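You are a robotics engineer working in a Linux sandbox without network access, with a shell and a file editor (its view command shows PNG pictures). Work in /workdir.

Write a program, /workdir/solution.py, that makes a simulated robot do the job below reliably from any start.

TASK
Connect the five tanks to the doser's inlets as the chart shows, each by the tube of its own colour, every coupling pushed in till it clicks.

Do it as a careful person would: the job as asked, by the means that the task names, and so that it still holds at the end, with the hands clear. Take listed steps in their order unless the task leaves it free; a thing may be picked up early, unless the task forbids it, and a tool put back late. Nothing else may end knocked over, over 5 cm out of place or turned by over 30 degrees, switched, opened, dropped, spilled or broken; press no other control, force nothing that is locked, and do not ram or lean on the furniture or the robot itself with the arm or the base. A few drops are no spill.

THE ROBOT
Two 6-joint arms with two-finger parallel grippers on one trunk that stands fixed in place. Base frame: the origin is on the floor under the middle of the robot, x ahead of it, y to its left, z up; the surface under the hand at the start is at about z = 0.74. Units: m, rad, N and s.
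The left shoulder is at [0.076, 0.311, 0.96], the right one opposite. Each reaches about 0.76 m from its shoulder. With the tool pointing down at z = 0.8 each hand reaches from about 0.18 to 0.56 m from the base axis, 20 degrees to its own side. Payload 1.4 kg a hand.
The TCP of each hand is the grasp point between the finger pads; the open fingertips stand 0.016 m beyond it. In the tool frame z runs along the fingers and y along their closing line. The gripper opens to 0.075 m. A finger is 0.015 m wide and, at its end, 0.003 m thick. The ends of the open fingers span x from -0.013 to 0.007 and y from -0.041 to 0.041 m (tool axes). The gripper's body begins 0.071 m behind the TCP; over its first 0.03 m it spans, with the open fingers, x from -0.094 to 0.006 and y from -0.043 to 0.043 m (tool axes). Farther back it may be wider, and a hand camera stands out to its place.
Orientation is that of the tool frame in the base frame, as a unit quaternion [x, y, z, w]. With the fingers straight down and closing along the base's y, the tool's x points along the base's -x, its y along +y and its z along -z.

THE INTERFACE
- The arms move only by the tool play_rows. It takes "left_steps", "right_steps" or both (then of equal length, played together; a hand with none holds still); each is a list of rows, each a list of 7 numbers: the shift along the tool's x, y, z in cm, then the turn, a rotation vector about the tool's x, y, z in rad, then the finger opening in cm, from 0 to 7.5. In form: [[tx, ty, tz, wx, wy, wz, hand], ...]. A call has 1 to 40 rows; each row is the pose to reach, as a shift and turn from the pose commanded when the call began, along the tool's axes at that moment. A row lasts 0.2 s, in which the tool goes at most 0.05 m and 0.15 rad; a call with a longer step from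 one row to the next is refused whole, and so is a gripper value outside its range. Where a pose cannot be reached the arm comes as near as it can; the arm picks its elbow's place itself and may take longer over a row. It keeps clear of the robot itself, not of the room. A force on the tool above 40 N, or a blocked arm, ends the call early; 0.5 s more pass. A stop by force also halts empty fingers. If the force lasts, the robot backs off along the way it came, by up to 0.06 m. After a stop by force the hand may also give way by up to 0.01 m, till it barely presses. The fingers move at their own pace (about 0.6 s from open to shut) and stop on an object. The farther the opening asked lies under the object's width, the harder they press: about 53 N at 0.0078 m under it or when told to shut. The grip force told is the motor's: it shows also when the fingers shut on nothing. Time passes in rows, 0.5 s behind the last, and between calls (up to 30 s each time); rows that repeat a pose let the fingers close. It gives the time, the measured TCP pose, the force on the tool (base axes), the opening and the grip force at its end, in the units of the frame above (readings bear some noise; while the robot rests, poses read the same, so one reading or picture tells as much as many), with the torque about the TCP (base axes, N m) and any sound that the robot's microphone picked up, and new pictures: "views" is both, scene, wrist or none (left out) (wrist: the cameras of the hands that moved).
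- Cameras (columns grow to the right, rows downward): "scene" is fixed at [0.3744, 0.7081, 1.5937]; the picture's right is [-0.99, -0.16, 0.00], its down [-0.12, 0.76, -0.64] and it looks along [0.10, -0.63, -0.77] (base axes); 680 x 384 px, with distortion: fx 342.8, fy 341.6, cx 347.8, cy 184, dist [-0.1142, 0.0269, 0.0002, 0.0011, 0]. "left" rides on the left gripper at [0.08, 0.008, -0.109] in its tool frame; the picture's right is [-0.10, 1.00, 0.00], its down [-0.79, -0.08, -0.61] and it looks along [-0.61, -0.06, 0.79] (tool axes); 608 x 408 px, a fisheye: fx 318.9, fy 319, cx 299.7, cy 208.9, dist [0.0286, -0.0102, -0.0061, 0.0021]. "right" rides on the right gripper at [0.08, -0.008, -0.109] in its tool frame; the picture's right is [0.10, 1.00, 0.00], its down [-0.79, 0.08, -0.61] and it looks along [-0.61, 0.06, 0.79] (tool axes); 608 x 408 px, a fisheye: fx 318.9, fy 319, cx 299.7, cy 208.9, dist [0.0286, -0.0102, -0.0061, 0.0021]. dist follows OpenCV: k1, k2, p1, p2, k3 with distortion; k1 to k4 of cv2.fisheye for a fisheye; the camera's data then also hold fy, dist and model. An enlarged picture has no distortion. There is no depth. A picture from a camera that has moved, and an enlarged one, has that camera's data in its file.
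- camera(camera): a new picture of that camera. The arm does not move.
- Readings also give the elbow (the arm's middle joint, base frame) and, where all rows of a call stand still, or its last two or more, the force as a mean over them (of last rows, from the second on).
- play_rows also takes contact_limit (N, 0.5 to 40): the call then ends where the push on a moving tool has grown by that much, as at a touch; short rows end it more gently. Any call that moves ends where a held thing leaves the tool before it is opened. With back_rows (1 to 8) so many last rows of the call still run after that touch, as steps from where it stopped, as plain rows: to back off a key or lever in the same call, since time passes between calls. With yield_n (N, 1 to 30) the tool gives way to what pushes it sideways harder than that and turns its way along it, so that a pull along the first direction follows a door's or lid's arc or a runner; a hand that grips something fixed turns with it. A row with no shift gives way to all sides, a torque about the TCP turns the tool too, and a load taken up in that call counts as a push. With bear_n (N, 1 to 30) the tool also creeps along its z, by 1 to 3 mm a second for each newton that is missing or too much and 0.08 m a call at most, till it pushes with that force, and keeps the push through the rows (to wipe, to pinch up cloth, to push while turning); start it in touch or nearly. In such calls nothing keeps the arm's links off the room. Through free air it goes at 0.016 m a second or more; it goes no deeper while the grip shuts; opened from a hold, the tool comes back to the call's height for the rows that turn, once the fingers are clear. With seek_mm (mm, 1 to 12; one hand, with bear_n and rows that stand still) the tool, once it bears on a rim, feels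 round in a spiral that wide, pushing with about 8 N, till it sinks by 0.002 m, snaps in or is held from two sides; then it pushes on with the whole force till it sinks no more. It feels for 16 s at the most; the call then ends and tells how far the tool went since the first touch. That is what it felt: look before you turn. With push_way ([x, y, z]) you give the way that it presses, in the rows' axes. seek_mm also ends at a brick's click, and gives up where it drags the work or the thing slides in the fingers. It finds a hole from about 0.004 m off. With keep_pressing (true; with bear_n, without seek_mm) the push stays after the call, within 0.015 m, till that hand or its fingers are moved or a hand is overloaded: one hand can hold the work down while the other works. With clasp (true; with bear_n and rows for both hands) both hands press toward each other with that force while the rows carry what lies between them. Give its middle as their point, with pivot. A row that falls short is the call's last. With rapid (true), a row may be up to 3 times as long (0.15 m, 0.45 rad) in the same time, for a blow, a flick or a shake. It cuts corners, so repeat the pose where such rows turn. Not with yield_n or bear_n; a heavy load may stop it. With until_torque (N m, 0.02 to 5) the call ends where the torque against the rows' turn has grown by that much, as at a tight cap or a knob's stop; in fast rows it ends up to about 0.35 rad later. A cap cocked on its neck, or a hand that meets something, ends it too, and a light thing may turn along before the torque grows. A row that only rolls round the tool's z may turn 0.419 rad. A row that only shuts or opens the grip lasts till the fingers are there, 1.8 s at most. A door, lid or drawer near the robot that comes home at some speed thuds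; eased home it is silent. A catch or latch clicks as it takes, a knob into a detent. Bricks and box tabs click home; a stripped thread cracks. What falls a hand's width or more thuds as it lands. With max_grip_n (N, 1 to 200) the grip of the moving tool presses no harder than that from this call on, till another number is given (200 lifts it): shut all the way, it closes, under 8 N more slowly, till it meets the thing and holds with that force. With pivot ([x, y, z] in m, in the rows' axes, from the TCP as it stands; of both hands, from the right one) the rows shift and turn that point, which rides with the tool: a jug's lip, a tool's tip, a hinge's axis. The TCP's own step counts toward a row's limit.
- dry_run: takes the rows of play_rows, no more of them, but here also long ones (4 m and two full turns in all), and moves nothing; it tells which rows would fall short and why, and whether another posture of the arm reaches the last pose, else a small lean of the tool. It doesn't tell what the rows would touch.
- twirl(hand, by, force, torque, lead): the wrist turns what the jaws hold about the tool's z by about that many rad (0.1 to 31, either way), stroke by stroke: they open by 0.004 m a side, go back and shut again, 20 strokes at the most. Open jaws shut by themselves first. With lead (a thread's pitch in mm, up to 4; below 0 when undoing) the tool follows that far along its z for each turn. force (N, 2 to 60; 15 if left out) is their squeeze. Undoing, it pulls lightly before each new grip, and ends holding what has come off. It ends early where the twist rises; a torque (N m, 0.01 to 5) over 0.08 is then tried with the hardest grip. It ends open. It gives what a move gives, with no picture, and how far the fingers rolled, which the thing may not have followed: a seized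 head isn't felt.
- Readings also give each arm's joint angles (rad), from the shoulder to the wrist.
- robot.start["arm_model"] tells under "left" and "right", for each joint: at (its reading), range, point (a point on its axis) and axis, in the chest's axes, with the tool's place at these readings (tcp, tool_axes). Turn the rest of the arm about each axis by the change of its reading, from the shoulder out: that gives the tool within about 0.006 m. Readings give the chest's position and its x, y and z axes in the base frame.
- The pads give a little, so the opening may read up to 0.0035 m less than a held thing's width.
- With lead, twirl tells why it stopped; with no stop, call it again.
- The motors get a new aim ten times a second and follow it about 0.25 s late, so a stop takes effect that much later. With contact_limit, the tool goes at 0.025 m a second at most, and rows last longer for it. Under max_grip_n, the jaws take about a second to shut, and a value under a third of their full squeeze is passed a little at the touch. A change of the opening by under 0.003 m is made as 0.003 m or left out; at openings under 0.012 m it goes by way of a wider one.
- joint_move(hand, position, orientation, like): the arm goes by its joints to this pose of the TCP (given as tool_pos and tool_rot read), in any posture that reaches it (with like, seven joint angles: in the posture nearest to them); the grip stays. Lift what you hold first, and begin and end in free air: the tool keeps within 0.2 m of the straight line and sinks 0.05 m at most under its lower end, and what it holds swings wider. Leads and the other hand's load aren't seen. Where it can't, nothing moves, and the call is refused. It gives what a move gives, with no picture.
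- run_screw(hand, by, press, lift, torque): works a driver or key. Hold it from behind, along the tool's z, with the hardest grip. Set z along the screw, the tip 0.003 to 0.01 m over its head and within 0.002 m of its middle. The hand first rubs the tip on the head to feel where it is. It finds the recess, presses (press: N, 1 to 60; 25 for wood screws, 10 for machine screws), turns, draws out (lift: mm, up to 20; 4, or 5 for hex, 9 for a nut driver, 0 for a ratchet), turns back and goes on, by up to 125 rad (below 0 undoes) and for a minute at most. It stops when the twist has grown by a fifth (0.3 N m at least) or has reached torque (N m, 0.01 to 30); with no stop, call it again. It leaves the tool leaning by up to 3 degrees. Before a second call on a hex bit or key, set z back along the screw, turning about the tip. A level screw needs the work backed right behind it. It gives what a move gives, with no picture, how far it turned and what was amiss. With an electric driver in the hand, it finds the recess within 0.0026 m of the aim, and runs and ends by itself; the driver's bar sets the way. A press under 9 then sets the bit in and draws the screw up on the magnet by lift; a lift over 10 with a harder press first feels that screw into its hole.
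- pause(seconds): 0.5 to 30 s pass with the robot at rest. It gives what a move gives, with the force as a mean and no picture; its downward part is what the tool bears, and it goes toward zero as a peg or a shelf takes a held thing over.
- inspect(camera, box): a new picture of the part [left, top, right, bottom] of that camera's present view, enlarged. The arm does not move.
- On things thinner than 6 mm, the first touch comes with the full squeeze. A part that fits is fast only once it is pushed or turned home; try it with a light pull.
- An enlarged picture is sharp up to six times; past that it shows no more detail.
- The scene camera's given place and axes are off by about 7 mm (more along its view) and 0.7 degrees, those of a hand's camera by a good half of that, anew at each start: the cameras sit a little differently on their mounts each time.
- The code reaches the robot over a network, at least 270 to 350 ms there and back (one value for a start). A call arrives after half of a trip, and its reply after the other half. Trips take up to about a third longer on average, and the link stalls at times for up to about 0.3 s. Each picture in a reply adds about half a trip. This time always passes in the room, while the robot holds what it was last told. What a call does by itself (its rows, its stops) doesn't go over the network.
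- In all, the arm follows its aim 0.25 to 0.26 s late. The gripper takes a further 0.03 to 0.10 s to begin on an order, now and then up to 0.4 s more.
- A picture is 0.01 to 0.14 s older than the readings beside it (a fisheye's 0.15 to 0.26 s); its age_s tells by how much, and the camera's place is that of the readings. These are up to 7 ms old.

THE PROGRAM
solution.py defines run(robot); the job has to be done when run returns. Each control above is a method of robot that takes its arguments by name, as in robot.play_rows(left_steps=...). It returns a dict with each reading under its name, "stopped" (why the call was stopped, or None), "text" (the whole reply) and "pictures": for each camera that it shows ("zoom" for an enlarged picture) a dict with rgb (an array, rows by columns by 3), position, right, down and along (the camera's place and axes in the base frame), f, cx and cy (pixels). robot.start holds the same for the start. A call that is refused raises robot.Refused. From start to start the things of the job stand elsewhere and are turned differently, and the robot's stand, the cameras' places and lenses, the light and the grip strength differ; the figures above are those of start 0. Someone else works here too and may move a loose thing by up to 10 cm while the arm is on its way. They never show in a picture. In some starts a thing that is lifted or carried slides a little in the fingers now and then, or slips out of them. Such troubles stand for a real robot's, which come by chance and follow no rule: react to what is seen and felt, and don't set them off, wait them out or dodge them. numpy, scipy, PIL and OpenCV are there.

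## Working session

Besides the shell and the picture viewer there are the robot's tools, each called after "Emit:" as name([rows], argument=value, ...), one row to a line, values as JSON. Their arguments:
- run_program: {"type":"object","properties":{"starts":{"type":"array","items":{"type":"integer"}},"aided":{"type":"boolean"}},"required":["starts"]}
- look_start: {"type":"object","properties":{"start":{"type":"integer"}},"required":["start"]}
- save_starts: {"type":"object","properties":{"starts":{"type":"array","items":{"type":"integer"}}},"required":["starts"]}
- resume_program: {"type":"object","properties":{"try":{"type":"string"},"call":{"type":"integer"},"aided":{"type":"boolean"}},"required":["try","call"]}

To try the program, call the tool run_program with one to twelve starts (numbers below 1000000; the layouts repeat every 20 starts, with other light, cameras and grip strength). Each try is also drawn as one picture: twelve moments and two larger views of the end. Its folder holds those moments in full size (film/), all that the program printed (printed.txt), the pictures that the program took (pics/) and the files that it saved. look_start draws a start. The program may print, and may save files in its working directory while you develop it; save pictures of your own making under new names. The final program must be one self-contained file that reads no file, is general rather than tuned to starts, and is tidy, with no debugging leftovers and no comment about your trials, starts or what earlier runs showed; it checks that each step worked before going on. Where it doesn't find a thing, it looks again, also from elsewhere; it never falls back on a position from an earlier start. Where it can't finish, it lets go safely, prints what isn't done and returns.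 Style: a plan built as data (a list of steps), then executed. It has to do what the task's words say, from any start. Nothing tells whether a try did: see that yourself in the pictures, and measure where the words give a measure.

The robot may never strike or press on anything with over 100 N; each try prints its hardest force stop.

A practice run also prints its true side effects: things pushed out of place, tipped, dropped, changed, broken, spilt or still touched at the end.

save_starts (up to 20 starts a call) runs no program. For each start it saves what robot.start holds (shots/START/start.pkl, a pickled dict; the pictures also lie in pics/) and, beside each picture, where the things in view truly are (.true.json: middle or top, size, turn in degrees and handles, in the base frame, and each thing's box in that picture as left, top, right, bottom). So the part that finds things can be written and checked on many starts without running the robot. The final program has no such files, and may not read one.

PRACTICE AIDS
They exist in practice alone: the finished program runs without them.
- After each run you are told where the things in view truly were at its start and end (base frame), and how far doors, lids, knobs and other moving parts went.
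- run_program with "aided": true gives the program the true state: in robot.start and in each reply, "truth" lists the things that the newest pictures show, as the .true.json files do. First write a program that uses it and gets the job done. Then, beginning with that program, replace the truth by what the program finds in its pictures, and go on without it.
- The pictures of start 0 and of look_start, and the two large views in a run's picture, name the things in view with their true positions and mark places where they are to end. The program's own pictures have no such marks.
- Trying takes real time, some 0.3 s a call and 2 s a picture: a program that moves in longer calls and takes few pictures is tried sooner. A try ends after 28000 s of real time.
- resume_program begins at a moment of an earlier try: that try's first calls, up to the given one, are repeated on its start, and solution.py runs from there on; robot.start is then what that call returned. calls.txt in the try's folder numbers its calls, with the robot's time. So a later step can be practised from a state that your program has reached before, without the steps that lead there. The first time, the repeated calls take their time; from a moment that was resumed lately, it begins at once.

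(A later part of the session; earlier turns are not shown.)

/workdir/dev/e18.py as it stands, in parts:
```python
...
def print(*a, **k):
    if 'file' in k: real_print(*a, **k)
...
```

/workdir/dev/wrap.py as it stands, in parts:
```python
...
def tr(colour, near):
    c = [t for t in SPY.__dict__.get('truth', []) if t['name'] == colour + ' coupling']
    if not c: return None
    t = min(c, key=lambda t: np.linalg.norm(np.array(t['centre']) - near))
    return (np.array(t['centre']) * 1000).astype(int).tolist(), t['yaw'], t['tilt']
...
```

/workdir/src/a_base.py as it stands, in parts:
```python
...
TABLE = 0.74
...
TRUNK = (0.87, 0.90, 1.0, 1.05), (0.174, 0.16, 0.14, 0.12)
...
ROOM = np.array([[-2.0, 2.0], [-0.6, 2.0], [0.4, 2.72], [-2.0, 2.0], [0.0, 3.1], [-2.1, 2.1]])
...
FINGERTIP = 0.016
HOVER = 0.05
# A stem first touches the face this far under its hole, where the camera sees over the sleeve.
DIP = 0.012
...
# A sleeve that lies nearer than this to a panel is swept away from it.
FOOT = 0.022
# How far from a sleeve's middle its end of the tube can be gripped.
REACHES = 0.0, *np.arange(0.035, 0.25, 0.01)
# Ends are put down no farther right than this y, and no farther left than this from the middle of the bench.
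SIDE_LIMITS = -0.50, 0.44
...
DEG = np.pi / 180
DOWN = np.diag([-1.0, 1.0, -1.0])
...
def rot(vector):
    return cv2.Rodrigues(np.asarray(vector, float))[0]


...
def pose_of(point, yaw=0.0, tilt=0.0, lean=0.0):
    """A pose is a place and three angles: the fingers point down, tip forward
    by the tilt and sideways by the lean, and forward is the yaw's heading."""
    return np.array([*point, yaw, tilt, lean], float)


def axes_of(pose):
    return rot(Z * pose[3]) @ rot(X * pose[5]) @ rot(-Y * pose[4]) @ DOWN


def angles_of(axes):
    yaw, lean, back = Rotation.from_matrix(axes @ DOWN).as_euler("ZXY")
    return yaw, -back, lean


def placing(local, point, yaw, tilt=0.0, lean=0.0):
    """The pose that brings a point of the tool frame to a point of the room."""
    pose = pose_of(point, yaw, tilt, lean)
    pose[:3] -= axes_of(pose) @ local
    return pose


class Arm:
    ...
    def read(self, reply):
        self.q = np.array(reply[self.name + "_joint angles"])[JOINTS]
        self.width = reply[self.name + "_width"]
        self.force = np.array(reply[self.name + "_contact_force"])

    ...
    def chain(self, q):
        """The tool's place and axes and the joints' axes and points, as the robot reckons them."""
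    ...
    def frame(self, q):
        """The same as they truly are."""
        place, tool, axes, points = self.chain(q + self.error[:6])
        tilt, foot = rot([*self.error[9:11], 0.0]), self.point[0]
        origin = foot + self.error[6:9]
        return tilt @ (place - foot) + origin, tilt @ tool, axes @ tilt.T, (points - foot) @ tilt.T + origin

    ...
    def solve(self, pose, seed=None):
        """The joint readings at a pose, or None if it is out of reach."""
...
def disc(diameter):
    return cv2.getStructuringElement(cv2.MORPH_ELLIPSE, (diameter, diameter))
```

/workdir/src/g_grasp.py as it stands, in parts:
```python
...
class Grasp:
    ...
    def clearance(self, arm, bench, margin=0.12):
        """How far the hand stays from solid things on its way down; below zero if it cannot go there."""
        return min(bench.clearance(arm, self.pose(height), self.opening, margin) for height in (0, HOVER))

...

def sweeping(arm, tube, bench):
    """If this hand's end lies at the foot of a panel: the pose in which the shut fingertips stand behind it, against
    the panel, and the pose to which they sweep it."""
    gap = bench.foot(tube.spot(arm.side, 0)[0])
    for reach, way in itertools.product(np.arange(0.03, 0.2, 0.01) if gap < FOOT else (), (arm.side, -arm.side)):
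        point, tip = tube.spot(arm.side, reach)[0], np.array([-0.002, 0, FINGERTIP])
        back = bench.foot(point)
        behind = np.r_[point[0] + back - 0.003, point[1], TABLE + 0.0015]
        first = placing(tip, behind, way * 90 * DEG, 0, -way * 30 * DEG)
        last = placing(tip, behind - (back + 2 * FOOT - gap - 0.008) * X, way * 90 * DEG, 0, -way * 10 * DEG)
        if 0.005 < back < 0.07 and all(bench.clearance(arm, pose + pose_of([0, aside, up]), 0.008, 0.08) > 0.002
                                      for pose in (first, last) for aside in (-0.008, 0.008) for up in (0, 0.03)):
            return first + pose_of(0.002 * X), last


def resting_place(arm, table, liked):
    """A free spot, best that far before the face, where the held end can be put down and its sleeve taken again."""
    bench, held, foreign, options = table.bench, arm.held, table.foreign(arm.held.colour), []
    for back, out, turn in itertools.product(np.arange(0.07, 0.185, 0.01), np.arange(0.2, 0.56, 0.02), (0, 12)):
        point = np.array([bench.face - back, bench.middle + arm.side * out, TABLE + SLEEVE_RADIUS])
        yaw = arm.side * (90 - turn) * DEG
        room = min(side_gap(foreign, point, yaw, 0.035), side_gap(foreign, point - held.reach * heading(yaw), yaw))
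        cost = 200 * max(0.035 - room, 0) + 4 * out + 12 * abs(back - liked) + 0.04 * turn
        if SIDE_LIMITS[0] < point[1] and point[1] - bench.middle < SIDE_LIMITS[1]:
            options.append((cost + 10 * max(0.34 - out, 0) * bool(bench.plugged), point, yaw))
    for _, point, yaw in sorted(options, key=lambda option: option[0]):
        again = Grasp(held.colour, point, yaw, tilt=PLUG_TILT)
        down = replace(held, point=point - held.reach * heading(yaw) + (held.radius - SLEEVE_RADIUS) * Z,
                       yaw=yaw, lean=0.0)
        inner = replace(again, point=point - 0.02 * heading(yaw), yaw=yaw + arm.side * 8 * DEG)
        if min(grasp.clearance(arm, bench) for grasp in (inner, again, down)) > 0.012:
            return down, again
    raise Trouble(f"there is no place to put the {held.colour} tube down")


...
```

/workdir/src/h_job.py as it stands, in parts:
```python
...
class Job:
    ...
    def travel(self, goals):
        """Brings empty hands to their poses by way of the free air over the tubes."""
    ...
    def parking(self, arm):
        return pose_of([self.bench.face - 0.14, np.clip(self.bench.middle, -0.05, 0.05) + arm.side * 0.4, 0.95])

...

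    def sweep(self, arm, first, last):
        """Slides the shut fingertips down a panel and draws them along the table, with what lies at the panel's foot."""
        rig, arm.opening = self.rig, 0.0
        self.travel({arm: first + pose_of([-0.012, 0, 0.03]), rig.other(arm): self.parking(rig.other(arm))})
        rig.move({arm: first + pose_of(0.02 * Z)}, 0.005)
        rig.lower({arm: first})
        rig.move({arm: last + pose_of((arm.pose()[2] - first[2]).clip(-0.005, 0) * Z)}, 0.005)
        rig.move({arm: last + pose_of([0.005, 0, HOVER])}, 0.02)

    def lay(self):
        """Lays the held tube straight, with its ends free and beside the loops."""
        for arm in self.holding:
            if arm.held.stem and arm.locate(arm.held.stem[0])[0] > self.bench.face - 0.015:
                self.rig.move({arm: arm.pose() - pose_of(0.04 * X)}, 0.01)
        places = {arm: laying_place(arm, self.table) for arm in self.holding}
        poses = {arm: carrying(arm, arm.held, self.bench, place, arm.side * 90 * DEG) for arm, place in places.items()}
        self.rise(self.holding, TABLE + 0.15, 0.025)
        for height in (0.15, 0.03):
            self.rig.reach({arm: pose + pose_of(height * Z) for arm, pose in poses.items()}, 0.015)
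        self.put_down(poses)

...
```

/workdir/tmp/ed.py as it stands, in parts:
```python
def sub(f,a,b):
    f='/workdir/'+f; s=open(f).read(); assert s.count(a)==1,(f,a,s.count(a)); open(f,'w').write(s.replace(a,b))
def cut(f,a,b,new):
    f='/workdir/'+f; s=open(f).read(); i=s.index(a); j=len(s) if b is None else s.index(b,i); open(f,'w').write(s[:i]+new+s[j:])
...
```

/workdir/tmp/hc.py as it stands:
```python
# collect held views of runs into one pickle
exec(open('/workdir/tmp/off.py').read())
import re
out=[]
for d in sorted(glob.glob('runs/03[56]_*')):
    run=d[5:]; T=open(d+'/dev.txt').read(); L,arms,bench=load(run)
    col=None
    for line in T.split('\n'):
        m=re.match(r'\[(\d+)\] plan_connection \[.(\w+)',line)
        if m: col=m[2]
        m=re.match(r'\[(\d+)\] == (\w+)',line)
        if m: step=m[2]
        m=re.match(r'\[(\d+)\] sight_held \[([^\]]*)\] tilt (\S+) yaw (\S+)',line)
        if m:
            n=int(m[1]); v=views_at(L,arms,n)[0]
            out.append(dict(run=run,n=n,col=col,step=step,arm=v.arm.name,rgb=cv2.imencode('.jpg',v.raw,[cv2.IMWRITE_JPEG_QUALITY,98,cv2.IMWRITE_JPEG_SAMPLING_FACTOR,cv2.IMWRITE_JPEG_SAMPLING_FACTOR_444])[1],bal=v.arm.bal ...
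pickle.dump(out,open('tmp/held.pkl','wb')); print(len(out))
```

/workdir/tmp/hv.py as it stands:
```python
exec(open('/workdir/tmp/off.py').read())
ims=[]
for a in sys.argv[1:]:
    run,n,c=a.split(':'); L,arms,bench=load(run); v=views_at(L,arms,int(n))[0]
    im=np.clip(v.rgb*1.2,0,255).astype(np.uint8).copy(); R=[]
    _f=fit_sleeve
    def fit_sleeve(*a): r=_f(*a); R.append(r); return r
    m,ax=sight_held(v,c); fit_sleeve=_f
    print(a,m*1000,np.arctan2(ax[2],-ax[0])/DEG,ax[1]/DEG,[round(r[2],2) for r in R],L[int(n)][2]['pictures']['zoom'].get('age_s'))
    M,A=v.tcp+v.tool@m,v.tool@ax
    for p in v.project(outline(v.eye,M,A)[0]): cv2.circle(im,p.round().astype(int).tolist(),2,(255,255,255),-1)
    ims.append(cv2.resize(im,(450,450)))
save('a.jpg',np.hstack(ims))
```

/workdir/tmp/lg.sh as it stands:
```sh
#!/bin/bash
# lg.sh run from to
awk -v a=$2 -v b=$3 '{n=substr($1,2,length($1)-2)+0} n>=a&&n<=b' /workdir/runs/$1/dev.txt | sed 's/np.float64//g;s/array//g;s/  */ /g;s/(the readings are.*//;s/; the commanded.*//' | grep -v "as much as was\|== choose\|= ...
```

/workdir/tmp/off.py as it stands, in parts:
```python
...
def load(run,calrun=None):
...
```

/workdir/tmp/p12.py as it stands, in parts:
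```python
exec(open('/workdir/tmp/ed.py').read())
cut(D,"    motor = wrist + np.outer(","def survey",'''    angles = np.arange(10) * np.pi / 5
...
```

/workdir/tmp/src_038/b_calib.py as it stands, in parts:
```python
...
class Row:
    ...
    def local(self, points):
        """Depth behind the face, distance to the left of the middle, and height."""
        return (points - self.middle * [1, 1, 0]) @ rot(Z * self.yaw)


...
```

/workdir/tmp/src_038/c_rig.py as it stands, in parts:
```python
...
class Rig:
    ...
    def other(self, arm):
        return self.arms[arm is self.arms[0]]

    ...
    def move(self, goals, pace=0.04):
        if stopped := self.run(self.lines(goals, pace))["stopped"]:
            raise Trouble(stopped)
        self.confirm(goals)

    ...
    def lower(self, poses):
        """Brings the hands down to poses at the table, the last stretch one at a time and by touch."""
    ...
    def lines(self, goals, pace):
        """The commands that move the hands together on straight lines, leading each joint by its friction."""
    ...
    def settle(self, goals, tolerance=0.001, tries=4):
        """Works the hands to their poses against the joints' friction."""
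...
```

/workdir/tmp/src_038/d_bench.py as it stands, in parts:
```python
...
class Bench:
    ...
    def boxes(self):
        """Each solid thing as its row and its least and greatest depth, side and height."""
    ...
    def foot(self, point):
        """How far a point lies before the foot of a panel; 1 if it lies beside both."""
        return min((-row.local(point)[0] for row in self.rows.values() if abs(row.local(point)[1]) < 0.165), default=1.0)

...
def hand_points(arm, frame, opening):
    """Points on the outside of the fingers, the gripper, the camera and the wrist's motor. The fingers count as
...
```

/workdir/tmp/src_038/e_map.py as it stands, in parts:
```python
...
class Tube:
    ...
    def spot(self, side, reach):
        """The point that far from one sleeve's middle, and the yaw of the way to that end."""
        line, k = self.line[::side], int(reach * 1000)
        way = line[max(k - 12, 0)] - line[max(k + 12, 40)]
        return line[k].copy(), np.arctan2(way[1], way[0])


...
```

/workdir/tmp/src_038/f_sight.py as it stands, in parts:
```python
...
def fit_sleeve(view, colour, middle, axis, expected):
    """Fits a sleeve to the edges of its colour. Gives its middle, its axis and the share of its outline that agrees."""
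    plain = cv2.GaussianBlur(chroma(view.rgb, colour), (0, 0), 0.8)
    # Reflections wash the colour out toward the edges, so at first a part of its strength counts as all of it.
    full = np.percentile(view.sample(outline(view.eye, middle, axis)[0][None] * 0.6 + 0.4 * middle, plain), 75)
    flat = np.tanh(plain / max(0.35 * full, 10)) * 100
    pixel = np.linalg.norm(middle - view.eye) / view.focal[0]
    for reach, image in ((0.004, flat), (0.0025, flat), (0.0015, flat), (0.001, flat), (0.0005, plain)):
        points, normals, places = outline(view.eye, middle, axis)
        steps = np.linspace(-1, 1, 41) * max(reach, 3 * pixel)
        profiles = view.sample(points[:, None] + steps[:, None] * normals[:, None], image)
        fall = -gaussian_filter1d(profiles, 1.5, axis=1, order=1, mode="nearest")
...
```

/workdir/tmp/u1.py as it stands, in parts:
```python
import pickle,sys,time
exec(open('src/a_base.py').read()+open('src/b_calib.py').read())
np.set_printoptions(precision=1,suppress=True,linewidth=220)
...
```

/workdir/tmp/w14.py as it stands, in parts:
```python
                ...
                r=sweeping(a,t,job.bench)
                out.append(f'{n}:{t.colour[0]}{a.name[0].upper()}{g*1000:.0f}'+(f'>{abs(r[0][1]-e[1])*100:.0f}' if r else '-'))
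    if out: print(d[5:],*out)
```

```bash
cd /workdir; cat > tmp/w15.py <<'E'
exec(open('tmp/off.py').read())
import zlib,io
class U(pickle.Unpickler):
    def find_class(s,m,n): return globals()[n] if n in globals() and isinstance(globals()[n],type) else super().find_class(m,n)
def why(bench,arm,pose):
    q=arm.solve(pose)
    if q is None: return 'noik'
    bad=[f'j{k}={q[k]:.2f}' for k in range(6) if not(max(arm.range[k,0],ROOM[k,0])+.08<q[k]<min(arm.range[k,1],ROOM[k,1])-.08)]
    points, reckoned = (hand_points(arm, frame, 0.008) for frame in (arm.frame(q), arm.chain(q)))
    t=(reckoned[:, 0] - np.interp(reckoned[:, 2], *TRUNK)).min()
    if t<0.002: bad.append(f'trunk{t*1000:.0f}')
    for k,(row, low, high) in enumerate(bench.boxes()):
        out = np.abs(row.local(points) - (low + high) / 2) - (high - low) / 2
        d=(np.linalg.norm(np.maximum(out, 0), axis=1) + np.minimum(out.max(1), 0))
        if d.min()<0.002: bad.append(f'box{k}:p{d.argmin()}:{d.min()*1000:.0f}')
    return ' '.join(bad) or 'ok'
if __name__=='__main__':
  for a in sys.argv[1:]:
    run,n,c,s=a.split(':'); job=U(io.BytesIO(zlib.decompress(open(f'runs/{run}/state{n}.z','rb').read()))).load()[0]
    arm=job.arms[s=='R']; b=job.bench; t=job.table.tubes[c]; print(a,arm.range.round(2).tolist() if a==sys.argv[1] else '')
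    for reach in (0.03,):
      for way in (1,-1):
        point, tip = t.spot(arm.side, reach)[0], np.array([-0.002, 0, FINGERTIP]); back=b.foot(point)
        behind = np.r_[point[0] + back - 0.003, point[1], TABLE + 0.0015]
        print(reach,way,behind*1000,[why(b,arm,placing(tip, behind, way*y*DEG, 0, -way*l*DEG)) for y,l in((90,30),(90,35),(90,40),(75,35))])
E
python tmp/w15.py 038_start121:400:red:R 038_start127:25:yellow:L 038_start121:25:green:L 038_start124:25:blue:L 036_start106:400:yellow:R
```

```text
038_start121:400:red:R [[-2.58, 3.02], [-1.54, 2.06], [0.03, 3.05], [-1.54, 1.54], [0.03, 3.11], [-2.06, 2.06]]
0.03 1 [453.   15.5 741.5] ['box8:p91:-3', 'box8:p91:-3', 'box8:p91:-3', 'box3:p135:-6 box8:p91:-5']
0.03 -1 [453.   15.5 741.5] ['j5=2.25', 'j5=2.25', 'j5=2.23', 'box3:p137:-7']
038_start127:25:yellow:L 
0.03 1 [451.3 298.2 741.5] ['ok', 'ok', 'ok', 'box0:p75:-3']
0.03 -1 [451.3 298.2 741.5] ['ok', 'ok', 'ok', 'box0:p92:-4']
038_start121:25:green:L 
0.03 1 [452.8 348.4 741.5] ['ok', 'ok', 'ok', 'box0:p90:-4']
0.03 -1 [452.8 348.4 741.5] ['ok', 'ok', 'ok', 'box0:p92:-4']
038_start124:25:blue:L 
0.03 1 [495.7 276.2 741.5] ['ok', 'ok', 'ok', 'box0:p90:-5']
0.03 -1 [495.7 276.2 741.5] ['ok', 'ok', 'ok', 'box0:p107:-4']
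036_start106:400:yellow:R 
0.03 1 [451.7 -13.7 741.5] ['box10:p103:-6', 'box10:p103:-7', 'box10:p118:-4', 'box3:p90:-4 box10:p87:-3']
0.03 -1 [451.7 -13.7 741.5] ['j5=2.22 box9:p77:-2 box10:p100:-6', 'j5=2.22 box9:p77:-3 box10:p100:-7', 'j5=2.21 box9:p77:-4 box10:p115:-4', 'box3:p137:-8 box9:p94:-2 box10:p86:-3']
```

```bash
cd /workdir; python - <<'E'
exec(open('/workdir/tmp/ed.py').read())
cut('src/g_grasp.py','def sweeping(','def resting_place(','''def sweeping(arm, tube, bench):
    """If this hand's end lies at the foot of a panel: the pose in which the shut fingertips stand behind it, against
    the panel, and the pose to which they sweep it."""
    gap = bench.foot(tube.spot(arm.side, 0)[0])
    for reach, (turn, slope), way in itertools.product(np.arange(0.03, 0.2, 0.01) if gap < FOOT else (), SWEEPS, (1, -1)):
        point, poses = tube.spot(arm.side, reach)[0], []
        back = bench.foot(point)
        for drawn, less in ((0.0, 0), (back + 2 * FOOT - gap - 0.012, 20)):
            axes = rot(Y * (less - slope) * DEG) @ rot(Z * way * turn * DEG) @ DOWN
            corners = SHUT_TIPS @ axes.T
            place = point[0] + back - drawn - corners[:, 0].max(), point[1], TABLE - corners[:, 2].min()
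            poses.append(pose_of(place, *angles_of(axes)))
        behind = (poses[0][:3] + SHUT_TIPS @ axes_of(poses[0]).T)[:, 0].min() - point[0]
        if 0.002 < behind < 0.06 and all(bench.clearance(arm, pose + pose_of([-0.005, aside, up]), 0.008, 0.08) > 0.002
                                         for pose in poses for aside in (-0.008, 0.008) for up in (0, 0.03)):
            return poses


''')
sub('src/a_base.py','''FOOT = 0.022
''','''FOOT = 0.022
# The ways to hold the hand for that: its turn about the fingers and their slope toward the panel (degrees).
SWEEPS = (90, 33), (75, 41), (55, 49), (0, 51)
''')
sub('src/a_base.py','''HOVER = 0.05
''','''SHUT_TIPS = np.array([[x, y, FINGERTIP] for x in (-0.0095, 0.0045) for y in (-0.003, 0.003)])
HOVER = 0.05
''')
sub('src/h_job.py','''        rig.move({arm: first + pose_of(0.02 * Z)}, 0.005)
        rig.lower({arm: first})
''','''        rig.move({arm: first + pose_of([0.002, 0, 0.02])}, 0.005)
        rig.lower({arm: first + pose_of(0.002 * X)})
''')
E
sed -i "s/+(f'>{abs(r\[0\]\[1\]-e\[1\])\*100:.0f}'/+(f'>{abs(r[0][1]-e[1])*100:.0f}y{r[0][3]\/DEG:.0f}'/" tmp/w14.py; python tmp/w14.py 038; python tmp/w14.py 036
```

```text
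038_start121 25:gL9>10y-90 57:gL9>10y-90 91:gL17>3y70 260:rR12>3y-43 296:rR13>3y-43 400:rR13>3y-43 438:rR14>3y-43
038_start123 25:yR20>3y90 60:yR19>3y90 94:yR20>3y90 127:yR21>3y90
038_start124 25:bL10>3y70
038_start126 25:gL10>3y70
038_start127 25:yL9>3y70 57:yL8>3y70 90:yL7>7y70 90:gL19>3y70 120:yL8>6y70 120:gL21>3y-90 152:yL9>3y90 184:yL10>3y70 284:yL10>3y70 418:yL10>3y70 470:yL9>3y70 506:yL11>3y70 548:yL10>3y70 627:yL10>3y70 658:yL14>17y-90 691:yL18>12y-90 769:yL18>13y-90 807:yL18>13y-90
038_start128 25:yL18>3y90
038_start139 25:rR22>3y90 161:rR22>3y90
036_start100 482:gR15>3y-90
036_start101 25:gL9>9y-90 57:gL8>10y-90 57:pR15>2y90 90:pR15>2y90 156:rR18>3y90
036_start104 25:bL9>3y70
036_start106 25:gL10>3y70 400:yR22-
036_start107 25:yL10>3y70 59:yL10>3y70 91:yL12>3y-90 124:yL13>3y-90 157:yL16>2y-90
036_start109 25:rR12>3y90 55:rR15>3y90 87:rR14>3y90
036_start118 25:rR14>3y90 58:rR16>3y90 91:rR20>3y90
```

```bash
cd /workdir; cat > tmp/w16.py <<'E'
__name__='x'
exec(open('tmp/w15.py').read())
for a in sys.argv[1:]:
    run,n,c,s=a.split(':'); job=U(io.BytesIO(zlib.decompress(open(f'runs/{run}/state{n}.z','rb').read()))).load()[0]
    arm=job.arms[s=='R']; bench=job.bench; tube=job.table.tubes[c]; gap = bench.foot(tube.spot(arm.side, 0)[0]); print(a)
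    for reach, (turn, slope), way in itertools.product((0.03,), SWEEPS[:2], (1, -1)):
        point, poses = tube.spot(arm.side, reach)[0], []
        back = bench.foot(point)
        for drawn, less in ((0.0, 0), (back + 2 * FOOT - gap - 0.012, 20)):
            axes = rot(Y * (less - slope) * DEG) @ rot(Z * way * turn * DEG) @ DOWN
            corners = SHUT_TIPS @ axes.T
            place = point[0] + back - drawn - corners[:, 0].max(), point[1], TABLE - corners[:, 2].min()
            poses.append(pose_of(place, *angles_of(axes)))
        behind = (poses[0][:3] + SHUT_TIPS @ axes_of(poses[0]).T)[:, 0].min() - point[0]
        print(turn*way,round(back*1000,1),round(behind*1000,1),[why(bench,arm,pose+pose_of([-0.005,0,up])) for pose in poses for up in (0,0.03)])
E
python tmp/w16.py 038_start127:25:yellow:L 038_start121:25:green:L 038_start124:25:blue:L
```

```text
038_start127:25:yellow:L
90 10.1 5.0 ['ok', 'ok', 'ok', 'ok']
-90 10.1 5.0 ['ok', 'ok', 'box1:p253:2', 'ok']
75 10.1 3.0 ['ok', 'ok', 'ok', 'ok']
-75 10.1 3.0 ['ok', 'ok', 'ok', 'ok']
038_start121:25:green:L
90 6.9 1.9 ['ok', 'ok', 'box1:p253:1', 'ok']
-90 6.9 1.9 ['ok', 'ok', 'box1:p253:2', 'ok']
75 6.9 -0.2 ['ok', 'ok', 'ok', 'ok']
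-75 6.9 -0.2 ['ok', 'ok', 'ok', 'ok']
038_start124:25:blue:L
90 13.0 8.0 ['ok', 'ok', 'box1:p253:2', 'ok']
-90 13.0 8.0 ['ok', 'ok', 'box1:p253:1', 'ok']
75 13.0 5.9 ['ok', 'ok', 'ok', 'ok']
-75 13.0 5.9 ['ok', 'ok', 'ok', 'ok']
```

```bash
cd /workdir; python - <<'E'
exec(open('/workdir/tmp/ed.py').read())
cut('src/g_grasp.py','def sweeping(','def resting_place(','''def sweeping(arm, tube, bench):
    """If this hand's end lies at the foot of a panel: the pose in which the shut fingertips stand behind it, against
    the panel, and the pose to which they sweep it."""
    gap = bench.foot(tube.spot(arm.side, 0)[0])
    for reach, (turn, *slopes), way in itertools.product(np.arange(0.03, 0.2, 0.01) if gap < FOOT else (), SWEEPS, (1, -1)):
        point, poses = tube.spot(arm.side, reach)[0], []
        for ahead, slope in zip((bench.foot(point), gap + 0.012 - 2 * FOOT), slopes):
            axes = rot(-Y * slope * DEG) @ rot(Z * way * turn * DEG) @ DOWN
            corners = SHUT_TIPS @ axes.T
            place = point[0] + ahead - corners[:, 0].max(), point[1], TABLE - corners[:, 2].min()
            poses.append(pose_of(place, *angles_of(axes)))
        behind = (poses[0][:3] + SHUT_TIPS @ axes_of(poses[0]).T)[:, 0].min() - point[0]
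        if 0.001 < behind < 0.06 and all(bench.clearance(arm, pose + pose_of([-0.005, aside, up]), 0.008, 0.08) > 0.002
                                         for pose in poses for aside in (-0.008, 0.008) for up in (0, 0.03)):
            return poses


''')
sub('src/a_base.py','''and their slope toward the panel (degrees).
SWEEPS = (90, 33), (75, 41), (55, 49), (0, 51)''','''and their first and last slope (degrees).
SWEEPS = (90, 33, 21), (75, 41, 26), (55, 49, 34), (0, 51, 36)''')
E
python tmp/w14.py 038; bash tmp/addres.sh 038_start121 400;  bash tmp/addres.sh 038_start127 25; bash tmp/addres.sh 038_start121 25; tail -3 tmp/resume.txt; ./mk.sh dev/wrap.py dev/e18.py dev/res.py
```

```text
038_start121 25:gL9>3y90 57:gL9>6y90 91:gL17>3y90 260:rR12>3y-43 296:rR13>3y-43 400:rR13>3y-43 438:rR14>3y-43
038_start123 25:yR20>3y90 60:yR19>3y90 94:yR20>3y90 127:yR21>3y90
038_start124 25:bL10>3y90
038_start126 25:gL10>3y90
038_start127 25:yL9>3y90 57:yL8>3y90 90:yL7>5y90 90:gL19>3y90 120:yL8>3y90 120:gL21>3y90 152:yL9>3y90 184:yL10>3y90 284:yL10>3y90 418:yL10>3y90 470:yL9>3y90 506:yL11>3y90 548:yL10>3y90 627:yL10>3y90 658:yL14>17y-90 691:yL18>12y-90 769:yL18>13y-90 807:yL18>13y-90
038_start128 25:yL18>3y-90
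038_start139 25:rR22>3y90 161:rR22>3y90
038_start121 400 686.7
038_start127 25 44.3
038_start121 25 42.7
built
```

Emit:
resume_program(try="038_start121", call=400)

```text
start 121: the program ran to its end; ended at 1425 s after 441 calls; force stops 2, the hardest at 40 N; side effects: none; picture: runs/039_start121/film.png
truly, at the start (base frame, m): green tube middle [0.412, 0.091, 0.75]; green coupling middle [0.446, 0.379, 0.747], turned -174.0 degrees; green coupling middle [0.337, -0.192, 0.747], turned 162.0 degrees; yellow tube middle [0.387, 0.153, 0.744]; yellow coupling middle [0.38, 0.441, 0.752], turned -11.0 degrees; yellow coupling middle [0.406, -0.138, 0.747], turned 0.0 degrees; blue tube middle [0.275, 0.147, 0.743]; blue coupling middle [0.276, 0.441, 0.747], turned 0.0 degrees; blue coupling middle [0.274, -0.146, 0.747], turned 0.0 degrees; red tube middle [0.409, 0.236, 0.744]; red coupling middle [0.431, 0.528, 0.748], turned -10.0 degrees; red coupling middle [0.418, -0.057, 0.747], turned 5.0 degrees; purple tube middle [0.388, 0.318, 0.744]; purple coupling middle [0.373, 0.61, 0.748], turned 1.0 degrees; purple coupling middle [0.436, 0.032, 0.748], turned 20.0 degrees; filter column middle [0.338, -0.629, 0.782], turned -180.0 degrees
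truly, at the end (base frame, m): green tube middle [0.327, 0.278, 0.761]; green coupling middle [0.444, 0.469, 0.79], turned -89.0 degrees; green coupling middle [0.444, 0.085, 0.79], turned 90.0 degrees; yellow tube middle [0.309, 0.272, 0.761]; yellow coupling middle [0.444, 0.417, 0.79], turned -90.0 degrees; yellow coupling middle [0.444, 0.135, 0.79], turned 90.0 degrees; blue tube middle [0.322, 0.175, 0.769]; blue coupling middle [0.444, 0.365, 0.79], turned -89.0 degrees; blue coupling middle [0.444, -0.015, 0.79], turned 91.0 degrees; red tube middle [0.324, 0.124, 0.768]; red coupling middle [0.444, 0.313, 0.79], turned -89.0 degrees; red coupling middle [0.444, -0.065, 0.79], turned 90.0 degrees; purple tube middle [0.303, 0.146, 0.76]; purple coupling middle [0.444, 0.261, 0.79], turned -90.0 degrees; purple coupling middle [0.444, 0.035, 0.79], turned 91.0 degrees; filter column middle [0.338, -0.629, 0.782], turned -180.0 degrees
5 841 [416 sweep: stopped in row 2 (right hand): the force on the tool passed ] Wr sr p P P r P P b P P
```

```bash
cd /workdir; bash tmp/lg.sh 039_start121 400 470 260; cat > tmp/tr.py <<'E'
exec(open('tmp/off.py').read())
# tr.py run base first last : poses and forces per call (numbers as in dev.txt)
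run,base,a,b=sys.argv[1],*map(int,sys.argv[2:5]); L,arms,bench=load(run)
for n in range(a,b+1):
    name,kw,r=L[n-base]
    if 'clock' not in r: continue
    for arm in arms:
        arm.read(r)
        if arm.name+'_steps' in kw or kw.get('hand')==arm.name:
            p=arm.pose(); c=p[:3]+SHUT_TIPS@axes_of(p).T
            print(n,name[:5],arm.name[0],len(kw.get(arm.name+'_steps',[])),kw.get('contact_limit',''),'back %.1f up %.1f y %.0f'%((bench.face-c[:,0].max())*1000,(c[:,2].min()-TABLE)*1000,c[0,1]*1000),(p[3:]/DEG).round(),arm.force,round(arm.width*1000,1),(r['stopped'] or '')[:40])
E
python tmp/tr.py 039_start121 400 409 442
```

```text
[400] [([455.8, 365.3, 790.1, 0. ]), ([456.1, 34.7, 789.7, -0.1])]
[400] [ 0.6 0.4 1.1 -1.7 1.1 -5.7 -1.5 -1.8 4.7 -0.3 -0.2 2.6 1.9 -10.3 0. 0.2 -0.1]
[400] [-0.3 2.1 -0.3 0.7 1.1 -0.9 1.5 1.8 5.5 0.4 -0.2 -3.9 2.7 0.8 -0.5 0.1 -0.7]
[412] sweeping r red 14 [438.8 16.9 754.3] [-43.1 33.4 38.2] [400.1 16.9 756.1]
[412] == sweep
[416] !! ['stopped in row 2 (right hand): the force on the tool passed its limit at 40 N 
[416] END stopped in row 2 (right hand): the force on the tool passed its limit at 40 N 
[417] == check_couplings
[424] sight_gap yellow rack -2.9 None
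[425] sight_gap green rack -3.3 None
[429] sight_gap yellow doser -1.7 None
[430] sight_gap green doser -1.4 None
[443] sweeping r red 12 [438.8 18.5 754.3] [-43.1 33.4 38.2] [401.4 18.5 756.1]
[443] == sweep
[466] plan_shift 17.8 [('purple', 6)] ['red [403 -9] yaw -88 reach 0 F t0 l-10 o22 c11.0'] [412.8 -41.7] 96
[466] == take
[469] sight_sleeve r [401.7 -12.5 745.5] -90 true NoneTraceback (most recent call last):
  File "/workdir/tmp/tr.py", line 3, in <module>
    run,base,a,b=sys.argv[1],*map(int,sys.argv[2:5]); L,arms,bench=load(run)
                                                                   ~~~~^^^^^
  File "<string>", line 15, in load
  File "/workdir/src/a_base.py", line 174, in __init__
    picture = start["pictures"][name]
              ~~~~~~~~~~~~~~~~~^^^^^^
KeyError: 'left'
```

```bash
cd /workdir; sed -i "s/L,arms,bench=load(run)/L,arms,bench=load(run,sys.argv[5] if len(sys.argv)>5 else None)/" tmp/tr.py; python tmp/tr.py 039_start121 400 409 455 038_start121 | cut -c1-150; grep -n "!!" runs/039_start121/dev.txt | cut -c1-330
```

```text
409 play_ l 5  back 162.8 up 212.7 y 246 [ 0. -2. -0.] [-2.7 -0.1 -1.3] 75.1 
409 play_ r 5  back 159.9 up 213.3 y -193 [ 0. -2. -0.] [1.5 1.4 0.4] 75.1 
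410 play_ l 1  back 162.3 up 212.6 y 246 [ 0. -2. -0.] [-0.9  0.6  0.1] 75.1 
410 play_ r 1  back 160.9 up 212.9 y -193 [ 0. -2. -0.] [0.9 0.5 0.2] 75.1 
413 play_ l 17  back 132.2 up 193.9 y 445 [ 0. -0. -0.] [-0.7 -1.2 -0.9] 75.1 
413 play_ r 17  back 82.6 up 124.2 y 7 [-43.  33.  38.] [-1.7 -2.   0.8] 0.0 
414 play_ l 4  back 130.8 up 192.6 y 447 [-0. -0. -0.] [1.3 1.2 0.6] 75.1 
414 play_ r 4  back 9.2 up 30.3 y 6 [-43.  33.  38.] [-1.  -1.   0.2] 0.0 
415 play_ r 3  back 0.9 up 22.7 y 7 [-43.  34.  38.] [-5.8 -2.   3.7] 0.0 
416 play_ r 2  back 4.6 up 17.2 y 5 [-42.  35.  37.] [ 0.2  0.8 -0.4] 0.0 stopped in row 2 (right hand): the force
418 play_ r 3  back 41.7 up 125.6 y 6 [-42.  34.  37.] [-0.7 -0.4 -1.6] 0.0 
419 joint r 0  back 43.2 up 126.1 y 5 [-42.  34.  37.] [ 0.7 -1.3 -1.4] 0.0 
420 play_ l 17  back 86.0 up 213.4 y 363 [-0. 20. -0.] [0.7 0.6 1. ] 75.1 
420 play_ r 17  back 130.4 up 192.4 y -353 [ 0. -0.  0.] [-1.2 -0.3  0.2] 0.0 
421 joint l 0  back 86.0 up 213.1 y 363 [-0. 20. -0.] [0.9 0.4 0.1] 75.1 
422 play_ l 3  back 16.9 up 213.2 y 362 [-0. 20.  0.] [-1.5  0.   0.4] 75.1 
422 play_ r 3  back 129.6 up 192.6 y -351 [0. 0. 0.] [ 0.5 -0.6 -0.3] 0.0 
426 play_ l 10  back 131.9 up 192.3 y 445 [ 0. -0. -0.] [-0.2 -0.2  0.3] 75.1 
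426 play_ r 10  back 87.6 up 215.5 y 32 [ 0. 20.  0.] [0.5 1.6 0.6] 0.0 
427 play_ l 3  back 126.5 up 195.0 y 448 [-0.  1.  0.] [ 0.1  0.3 -1. ] 75.1 
427 play_ r 3  back 16.2 up 214.5 y 33 [-0. 20. -0.] [-2.9 -3.  -1.1] 0.0 
432 play_ l 4  back 99.8 up 212.2 y 544 [-0. -2.  0.] [-1.6 -1.6 -0.7] 75.1 
432 play_ r 4  back 104.9 up 190.3 y -8 [ 0. -3. -1.] [ 0.2 -0.6 -0.5] 75.1 
433 play_ l 1  back 99.0 up 212.1 y 545 [ 0. -2.  0.] [-0.5 -1.1  0.8] 75.1 
433 play_ r 1  back 104.4 up 191.1 y -8 [ 0. -3. -1.] [ 1.   0.7 -0.4] 75.1 
436 play_ l 3  back 98.3 up 211.6 y 446 [-0. -2. -0.] [2.1 1.1 0.4] 75.1 
436 play_ r 3  back 100.3 up 205.0 y -20 [-0. -2. -1.] [ 1.1  1.1 -0.2] 75.1 
437 play_ l 1  back 98.3 up 210.9 y 446 [-0. -2. -0.] [1.1 1.  0.2] 75.1 
437 play_ r 1  back 100.3 up 205.0 y -20 [-0. -2. -1.] [ 0.7  1.2 -0.7] 75.1 
440 play_ l 5  back 101.0 up 212.7 y 275 [-0. -2.  0.] [-1.   0.6 -0.2] 75.1 
440 play_ r 5  back 99.1 up 211.6 y -164 [-0. -2. -0.] [1.  0.1 0.5] 75.1 
441 play_ l 1  back 101.0 up 212.7 y 275 [-0. -2.  0.] [-0.6  0.  -0.3] 75.1 
441 play_ r 1  back 99.0 up 211.6 y -164 [-0. -2. -0.] [1.4 1.  1. ] 75.1 
444 play_ l 17  back 129.2 up 193.2 y 447 [0. 0. 0.] [-0.8 -0.4  0. ] 75.1 
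444 play_ r 17  back 84.3 up 123.6 y 8 [-43.  34.  38.] [-1.3 -2.7  0.6] 0.0 
445 play_ l 4  back 130.7 up 192.7 y 446 [ 0. -0. -0.] [ 1.5 -0.1  0.5] 75.1 
445 play_ r 4  back 12.5 up 30.8 y 11 [-43.  33.  38.] [-1.5 -0.6  0.9] 0.0 
446 play_ r 3  back 0.0 up 22.3 y 10 [-43.  34.  38.] [-4.4 -1.9  2.9] 0.0 
447 play_ r 2  back 4.0 up 0.6 y 8 [-43.  34.  37.] [-0.1 -0.2  0.2] 0.0 
448 play_ r 6 6 back 1.9 up -0.9 y 7 [-43.  34.  37.] [-0.7 -0.2  0.6] 0.0 stopped in row 3 (right hand): the force
449 play_ r 35  back 35.2 up -1.5 y 10 [-50.  21.  28.] [-1.  -0.6 -0.3] 0.0 
450 joint r 0  back 36.6 up -1.6 y 10 [-50.  21.  28.] [-0.6 -0.1 -0.8] 0.0 
451 play_ r 3  back 34.1 up 48.4 y 8 [-50.  21.  27.] [ 0.5  0.4 -0.8] 0.0 
453 play_ r 3  back 45.2 up 140.7 y 8 [-50.  21.  27.] [-0.1 -1.1 -0.6] 0.0 
454 play_ l 15  back 100.8 up 211.3 y 544 [ 0. -1. -0.] [-1.2 -0.8  0. ] 75.1 
454 play_ r 15  back 100.9 up 194.2 y -7 [-0. -2. -0.] [-3.3 -1.6 -0.9] 74.7 
455 joint l 0  back 100.6 up 210.7 y 546 [ 0. -2. -0.] [-1.9 -0.8 -0.3] 75.1 
8:[416] !! ['stopped in row 2 (right hand): the force on the tool passed its limit at 40 N (the readings are from after the stop); the commanded pose is now the measured one']
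56:[583] !! ['heard: snap']
64:[591] !! ['heard: snap']
96:[689] !! ['heard: snap']
104:[697] !! ['heard: snap']
136:[796] !! ['heard: snap']
144:[804] !! ['heard: snap']
```

```bash
cd /workdir; python - <<'E'
exec(open('/workdir/tmp/ed.py').read())
sub('src/g_grasp.py','''            return poses
''','''            return poses[0] - pose_of(np.clip(behind / 2, 0.001, 0.005) * X), poses[1]
''')
sub('src/g_grasp.py','''the pose in which the shut fingertips stand behind it, against
    the panel, and the pose''','''the pose in which the shut fingertips stand between it and the
    panel, and the pose''')
cut('src/h_job.py','    def sweep(','    def lay(','''    def sweep(self, arm, first, last):
        """Sets the shut fingertips down at a panel's foot and draws them along the table, with what lies there."""
        rig, arm.opening = self.rig, 0.0
        self.travel({arm: first + pose_of([-0.012, 0, 0.03]), rig.other(arm): self.parking(rig.other(arm))})
        rig.move({arm: first + pose_of([-0.002, 0, 0.018])}, 0.005)
        rig.settle({arm: first + pose_of(0.014 * Z)})
        # A fingertip that catches on the panel goes on a little farther from it.
        for back in (0.0, 0.0015, 0.003):
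            rig.run(rig.lines({arm: first - pose_of([back, 0, 0.014])}, 0.0025), contact_limit=6)
            if arm.pose()[2] < first[2] + 0.004:
                break
        rig.move({arm: last + pose_of(np.clip(arm.pose()[2] - first[2], -0.005, 0) * Z)}, 0.008)
        rig.move({arm: last + pose_of([0.005, 0, HOVER])}, 0.02)

''')
E
grep -E "sight_sleeve|END|== |plan_" runs/038_start127/dev.txt | awk -F'[][]' '$2>=330 && $2<=520' | cut -c1-170; python tmp/ps.py 038_start127 | cut -c1-250 | head -20
```

```text
[339] sight_sleeve r [ 332.6 -409.1  749.7] -82 true None
[343] sight_sleeve r [ 333.5 -408.5  750.2] -82 true None
[350] == present
[357] == plug
[365] == plug
[382] END the blue coupling did not click into the doser
[383] == lay
[394] == check_couplings
[406] == map_table
[418] == choose
[418] plan_connection ['blue [ 302 -273] yaw -83 reach 0  t0 l0 o33 c0.0'] bg bp bp bp bp bp
[418] == take
[421] sight_sleeve r [ 304.2 -275.1  751. ] -81 true None
[423] sight_sleeve r [ 304.1 -276.3  751.2] -81 true None
[431] == lift
[433] == regrasp
[446] sight_sleeve TROUBLE the blue coupling is not seen where it was
[446] END the blue coupling is not seen where it was
[447] == check_couplings
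[458] == map_table
[470] == choose
[470] plan_connection ['blue [ 322 -317] yaw -93 reach 0  t0 l0 o33 c0.0'] 
[470] == take
[473] sight_sleeve r [ 324.2 -318.5  750.7] -92 true None
[475] sight_sleeve r [ 324.1 -319.5  751.1] -93 true None
[483] == lift
[485] == regrasp
[496] sight_sleeve TROUBLE the blue coupling is not seen where it was
[496] END the blue coupling is not seen where it was
[497] == map_table
[506] == choose
[506] plan_connection ['blue [ 350 -304] yaw -83 reach 0  t47 l0 o33 c-1.0'] 
[506] == take
[509] sight_sleeve r [ 348.4 -303.7  751.7] -82 true None
[513] sight_sleeve r [ 347.9 -304.7  751.5] -82 true None
[520] == lift
038_start127 .S .S .S .........tt!tt!tt .ttS .S .S .S .S .S .S
```

```bash
cd /workdir; bash tmp/lg.sh 038_start127 350 383 170 | cut -c1-150; bash tmp/lg.sh 038_start127 431 446 200; bash tmp/lg.sh 038_start127 840 890 150 | grep -E "gap|==|press"
```

```text
[350] == present
[355] sight_held [-4.1 0.4 12.3] tilt 50.9 yaw 0.4 at [397.7 217.7 792.4] true None
[356] sight_held [-4.3 0.7 13.2] tilt 47.4 yaw -0.2 at [ 401.2 -164.7 791.6] true None
[357] == plug
[358] press 7 False 51 aim [456. 217.8 778.1] at [455.4 218.7 777.1] [-9.9 -0.5 1.5]
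[359] sight_hole [455.3 220.2 793.7] [-0. 2.4 3.6]
[359] sight_held [-3.7 0.4 11.6] tilt 51.1 yaw 0.3 at [429.6 218.3 777.3] true None
[360] press 7 False 51 aim [457.3 219.6 794.4] at [458.5 220.3 793.5] [-6.4 0.1 0.2]
[361] !! ['heard: snap']
[361] press 24 True 51 aim [468.3 219.7 794.4] at [466.6 218.8 791.2] [-6.3 0. 5.7]
[362] press 20 False 51 aim [468.3 219.7 794.4] at [467.8 219.4 792.6] [-5.1 -0.2 3.2]
[365] == plug
[366] press 7 False 47 aim [ 459.2 -163.4 777.8] at [ 459.9 -164.1 778.2] [-8.6 -1.3 1.4]
[367] sight_hole [ 459.9 -164.2 792.8] [ 0. -0.8 3. ]
[367] sight_held [-4. 1.4 14.9] tilt 52.7 yaw 2.5 at [ 436. -163.1 776.5] true None
[368] press 7 False 53 aim [ 461.9 -163.7 792.5] at [ 461.4 -163.7 790.9] [-5.5 -0.3 -1.4]
[369] press 7 False 53 aim [ 461.9 -164.1 793.8] at [ 460.8 -164. 791.2] [-7.3 -0.2 -1. ]
[370] press 7 False 53 aim [ 461.9 -164.3 794.8] at [ 460.8 -164.6 792.9] [-9.6 -1. 2.7]
[371] press 7 False 53 aim [ 461.9 -164. 797.3] at [ 460.8 -164.5 794.8] [-7.8 -0.1 2. ]
[372] press 7 False 53 aim [ 461.9 -163.8 792.6] at [ 461.3 -163.8 790.2] [-4.8 0.8 -0.3]
[373] press 7 False 53 aim [ 461.9 -161.5 795.2] at [ 460.5 -161.3 793.6] [-9.8 -0.5 2.7]
[374] press 7 False 53 aim [ 461.9 -166.8 794.6] at [ 460.7 -166.5 792.5] [-9.3 0.4 1.1]
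[375] press 7 False 53 aim [ 461.9 -164.4 799.8] at [ 460.3 -165.8 798. ] [-10.1 -0.3 2.8]
[376] press 7 False 53 aim [ 461.9 -163.3 789.7] at [ 463.6 -162.6 788.8] [-5.1 -0.5 -2.6]
[377] press 24 False 53 aim [ 472.9 -163.3 789.7] at [ 466.6 -162.6 787.6] [-9.5 -1. 8.9]
[378] press 31 False 53 aim [ 472.9 -163.3 789.7] at [ 466.6 -162.8 787.4] [-9.3 0.1 9.7]
[379] !! ['stopped in row 9 (right hand): the force on the tool passed its limit at 42 N 
[379] press 31 False 58 aim [ 472.9 -163.3 789.7] at [ 466.1 -163.2 788. ] [-2.6 0.3 2.8]
[380] press 31 False 50 aim [ 472.9 -163.3 789.7] at [ 468.6 -162.7 787.2] [-12. 0.5 8.9]
[381] !! ['stopped in row 8 (right hand): the force on the tool passed its limit at 42 N 
[381] press 31 False 61 aim [ 472.9 -163.3 789.7] at [ 467.3 -162.9 791.5] [-2.9 1.6 2.4]
[382] press 34 False 55 aim [ 472.9 -163.3 789.7] at [ 469.5 -162.7 790. ] [-14.9 -1.2 12.7]
[382] END the blue coupling did not click into the doser
[383] == lay
[431] == lift
[433] == regrasp
[433] resting_place blue [ 335 -407] yaw -90 reach 0 t47 l0 o34 c0.0
[446] sight_sleeve TROUBLE the blue coupling is not seen where it was
[446] END the blue coupling is not seen where it was
[841] == lay
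[851] == check_couplings
[857] sight_gap red rack -2.3 None
[858] sight_gap green rack -2.6 None
[859] sight_gap blue rack 0.3 None
[860] sight_gap purple rack -2.2 None
[864] sight_gap red doser -1.8 None
[865] sight_gap green doser -1.4 None
[866] sight_gap blue doser -1.8 None
[867] sight_gap purple doser -2.1 None
[868] == push_home
[877] press 24 False 47 aim [467.4 216.4 792.5] at [468.7 218.1 793. ] [-4.7 0.9 5.7]
[878] press 31 False 47 aim [467.4 216.4 792.5] at [468.9 218.3 793.6] [ 0.5 -0.7 -0.6]
[879] press 31 False 52 aim [467.4 216.4 792.5] at [467.7 217.5 793.9] [-5.1 1.8 6.6]
[880] press 31 False 44 aim [467.4 216.4 792.5] at [468.4 218.6 792.1] [ 1.7 0.1 -3.2]
[881] press 31 False 56 aim [467.4 216.4 792.5] at [467.3 219.5 795.9] [-2.4 -1.4 3.7]
[882] press 34 False 49 aim [467.4 216.4 792.5] at [468.1 218.9 794.7] [-2.4 0.7 1.4]
```

```bash
cd /workdir; python tmp/hv.py 038_start127:356:blue 038_start127:367:blue 036_start107:777:blue
```

```text
038_start127:356:blue [-4.3  0.7 13.2] 47.39713375513902 -0.08669601897869347 [np.float64(0.52), np.float64(0.54), np.float64(0.56)] 0.225
038_start127:367:blue [-3.9  0.8 15.3] 53.62439821820354 0.028494172980245307 [np.float64(0.52), np.float64(0.61)] 0.222
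036_start107:777:blue [-2.4  0.  12.3] 46.49302793551239 0.13186399739900737 [np.float64(0.7)] 0.259
```

View /workdir/tmp/a.jpg

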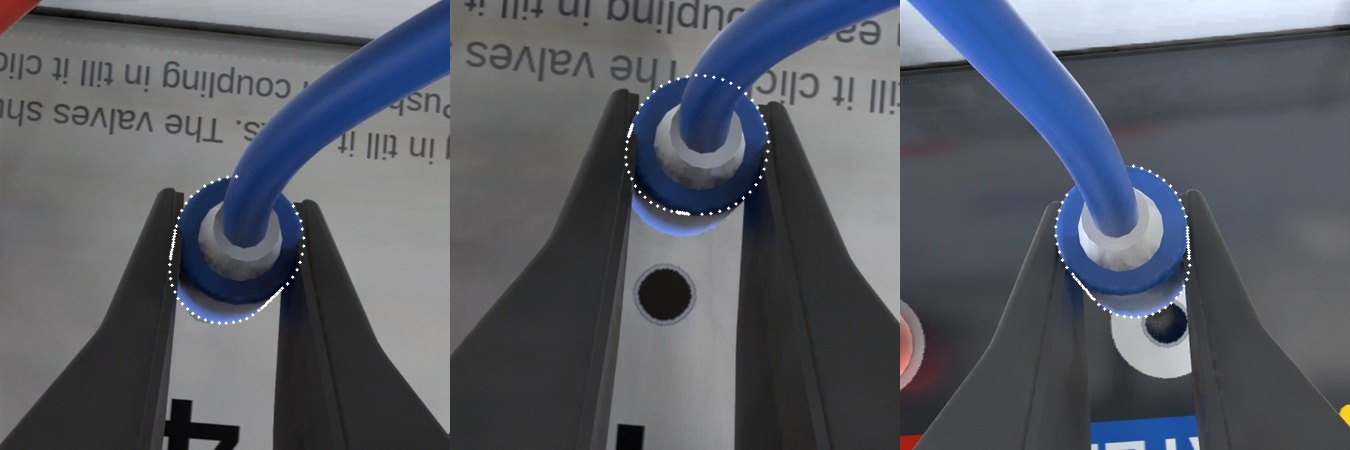

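```bash
cd /workdir; sed -i "s/03\[56\]_\*/03[0568]_*/" tmp/hc.py; python tmp/hc.py; python tmp/he.py; for D in 0.002 0.003 0.004; do cat > tmp/v1.py <<E
s=open('/workdir/src/f_sight.py').read()
s=s.replace('''    # Reflections wash''','''    plain = cv2.morphologyEx(plain, cv2.MORPH_CLOSE, disc(int($D*view.focal[0]/np.linalg.norm(middle - view.eye))|1))
    # Reflections wash''')
exec(s)
E
echo close $D; python tmp/he.py tmp/v1.py; done
```

```text
737
030_start44 639 645 blue [-2.5 -0.2 13.4 50. ] [-3.8  0.1 11.6 40.1] [-0.2  0.9 -7.  -9.8]
030_start44 918 930 blue [-3.7  0.3 12.6 46.4] [-2.8  0.5 14.4 54.4] [0.  0.6 5.8 8. ]
030_start47 744 749 blue [-1.7  0.1 11.6 46.7] [-0.6  0.2 12.1 52.1] [-0.7  0.2  3.7  5.4]
036_start107 777 781 blue [-2.4  0.  12.3 46.5] [-1.2 -0.  13.3 53.8] [-0.7 -0.3  5.1  7.3]
038_start127 356 367 blue [-4.2  0.7 13.1 47.5] [-3.3  0.8 14.5 54.5] [-0.2  0.2  5.1  7.1]
038_start127 526 530 blue [-4.   1.5  7.3 49.9] [-7.3  1.6 11.1 50.3] [5.  0.  0.8 0.4]
038_start132 234 245 green [-3.3  1.  13.9 54.2] [-4.1  0.6 13.  49. ] [ 0.4 -1.1 -3.7 -5.2]
366 nan 0 med [0.08, -0.0, 0.0, -0.05] rms [0.38, 0.17, 0.68, 1.08]
close 0.002
030_start44 270 276 purple [-10.    0.3   3.7  50. ] [-2.7  0.1 12.  46.2] [ 0.6  0.1  9.2 -3.8]
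030_start44 639 645 blue [-2.3 -0.2 13.5 51. ] [-3.8  0.1 11.6 40.2] [  0.    0.9  -7.6 -10.8]
030_start44 918 930 blue [-3.7  0.4 12.7 46.4] [-3.1  0.5 15.1 54.6] [0.6 0.4 6.2 8.3]
030_start56 348 360 red [-3.2  0.3 11.3 44. ] [-2.1  0.8 14.2 54.8] [ 0.6  1.3  8.1 10.8]
030_start56 480 491 blue [-3.2  0.2 12.1 47.2] [-2.2  0.4 14.9 57.7] [ 0.3  0.3  7.9 10.6]
036_start104 318 332 green [-3.2  1.2 11.9 47.2] [-2.2  1.6 14.6 57.3] [ 0.4  0.7  7.5 10. ]
036_start107 777 781 blue [-2.4  0.  12.3 46.6] [-1.2 -0.  13.4 53.9] [-0.6 -0.2  5.2  7.3]
038_start127 1024 1035 yellow [-3.8  0.7 12.5 47.4] [-2.7  0.9 15.1 57.3] [ 0.2  0.4  7.4 10. ]
366 nan 0 med [0.07, 0.01, 0.0, -0.04] rms [0.29, 0.18, 1.11, 1.38]
close 0.003
030_start40 222 227 purple [-7.5 -0.1  1.4 46.7] [-2.4 -0.1 12.8 46.9] [ 4.1 -0.4 11.9  0.2]
030_start44 639 645 blue [-2.4 -0.2 13.5 50.5] [-3.8  0.1 11.6 40.2] [ -0.1   0.9  -7.3 -10.3]
030_start44 918 930 blue [-3.8  0.4 12.9 46.3] [-3.3  0.7 15.1 53.6] [0.7 0.8 5.6 7.3]
038_start127 743 754 green [-2.   1.  14.6 57.6] [-3.7  0.8 12.4 45.8] [  0.6  -0.4  -8.4 -11.8]
366 nan 0 med [0.06, 0.0, 0.01, -0.03] rms [0.37, 0.19, 0.91, 0.94]
close 0.004
030_start44 639 645 blue [-2.5 -0.2 13.4 50. ] [-3.8  0.1 11.7 40.2] [-0.1  0.9 -6.9 -9.8]
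036_start104 170 182 purple [-4.9  1.5 13.4 48.1] [nan nan nan nan] [nan nan nan nan]
038_start127 743 754 green [-2.   1.  14.6 57.5] [-3.6  0.8 12.3 45.8] [  0.5  -0.5  -8.4 -11.7]
038_start131 100 104 purple [-0.6  0.1 10.3 46.9] [ 0.6  0.1 11.4 54.2] [-0.6 -0.   5.1  7.3]
366 nan 1 med [0.06, 0.01, 0.01, -0.02] rms [0.3, 0.19, 0.65, 0.92]
```

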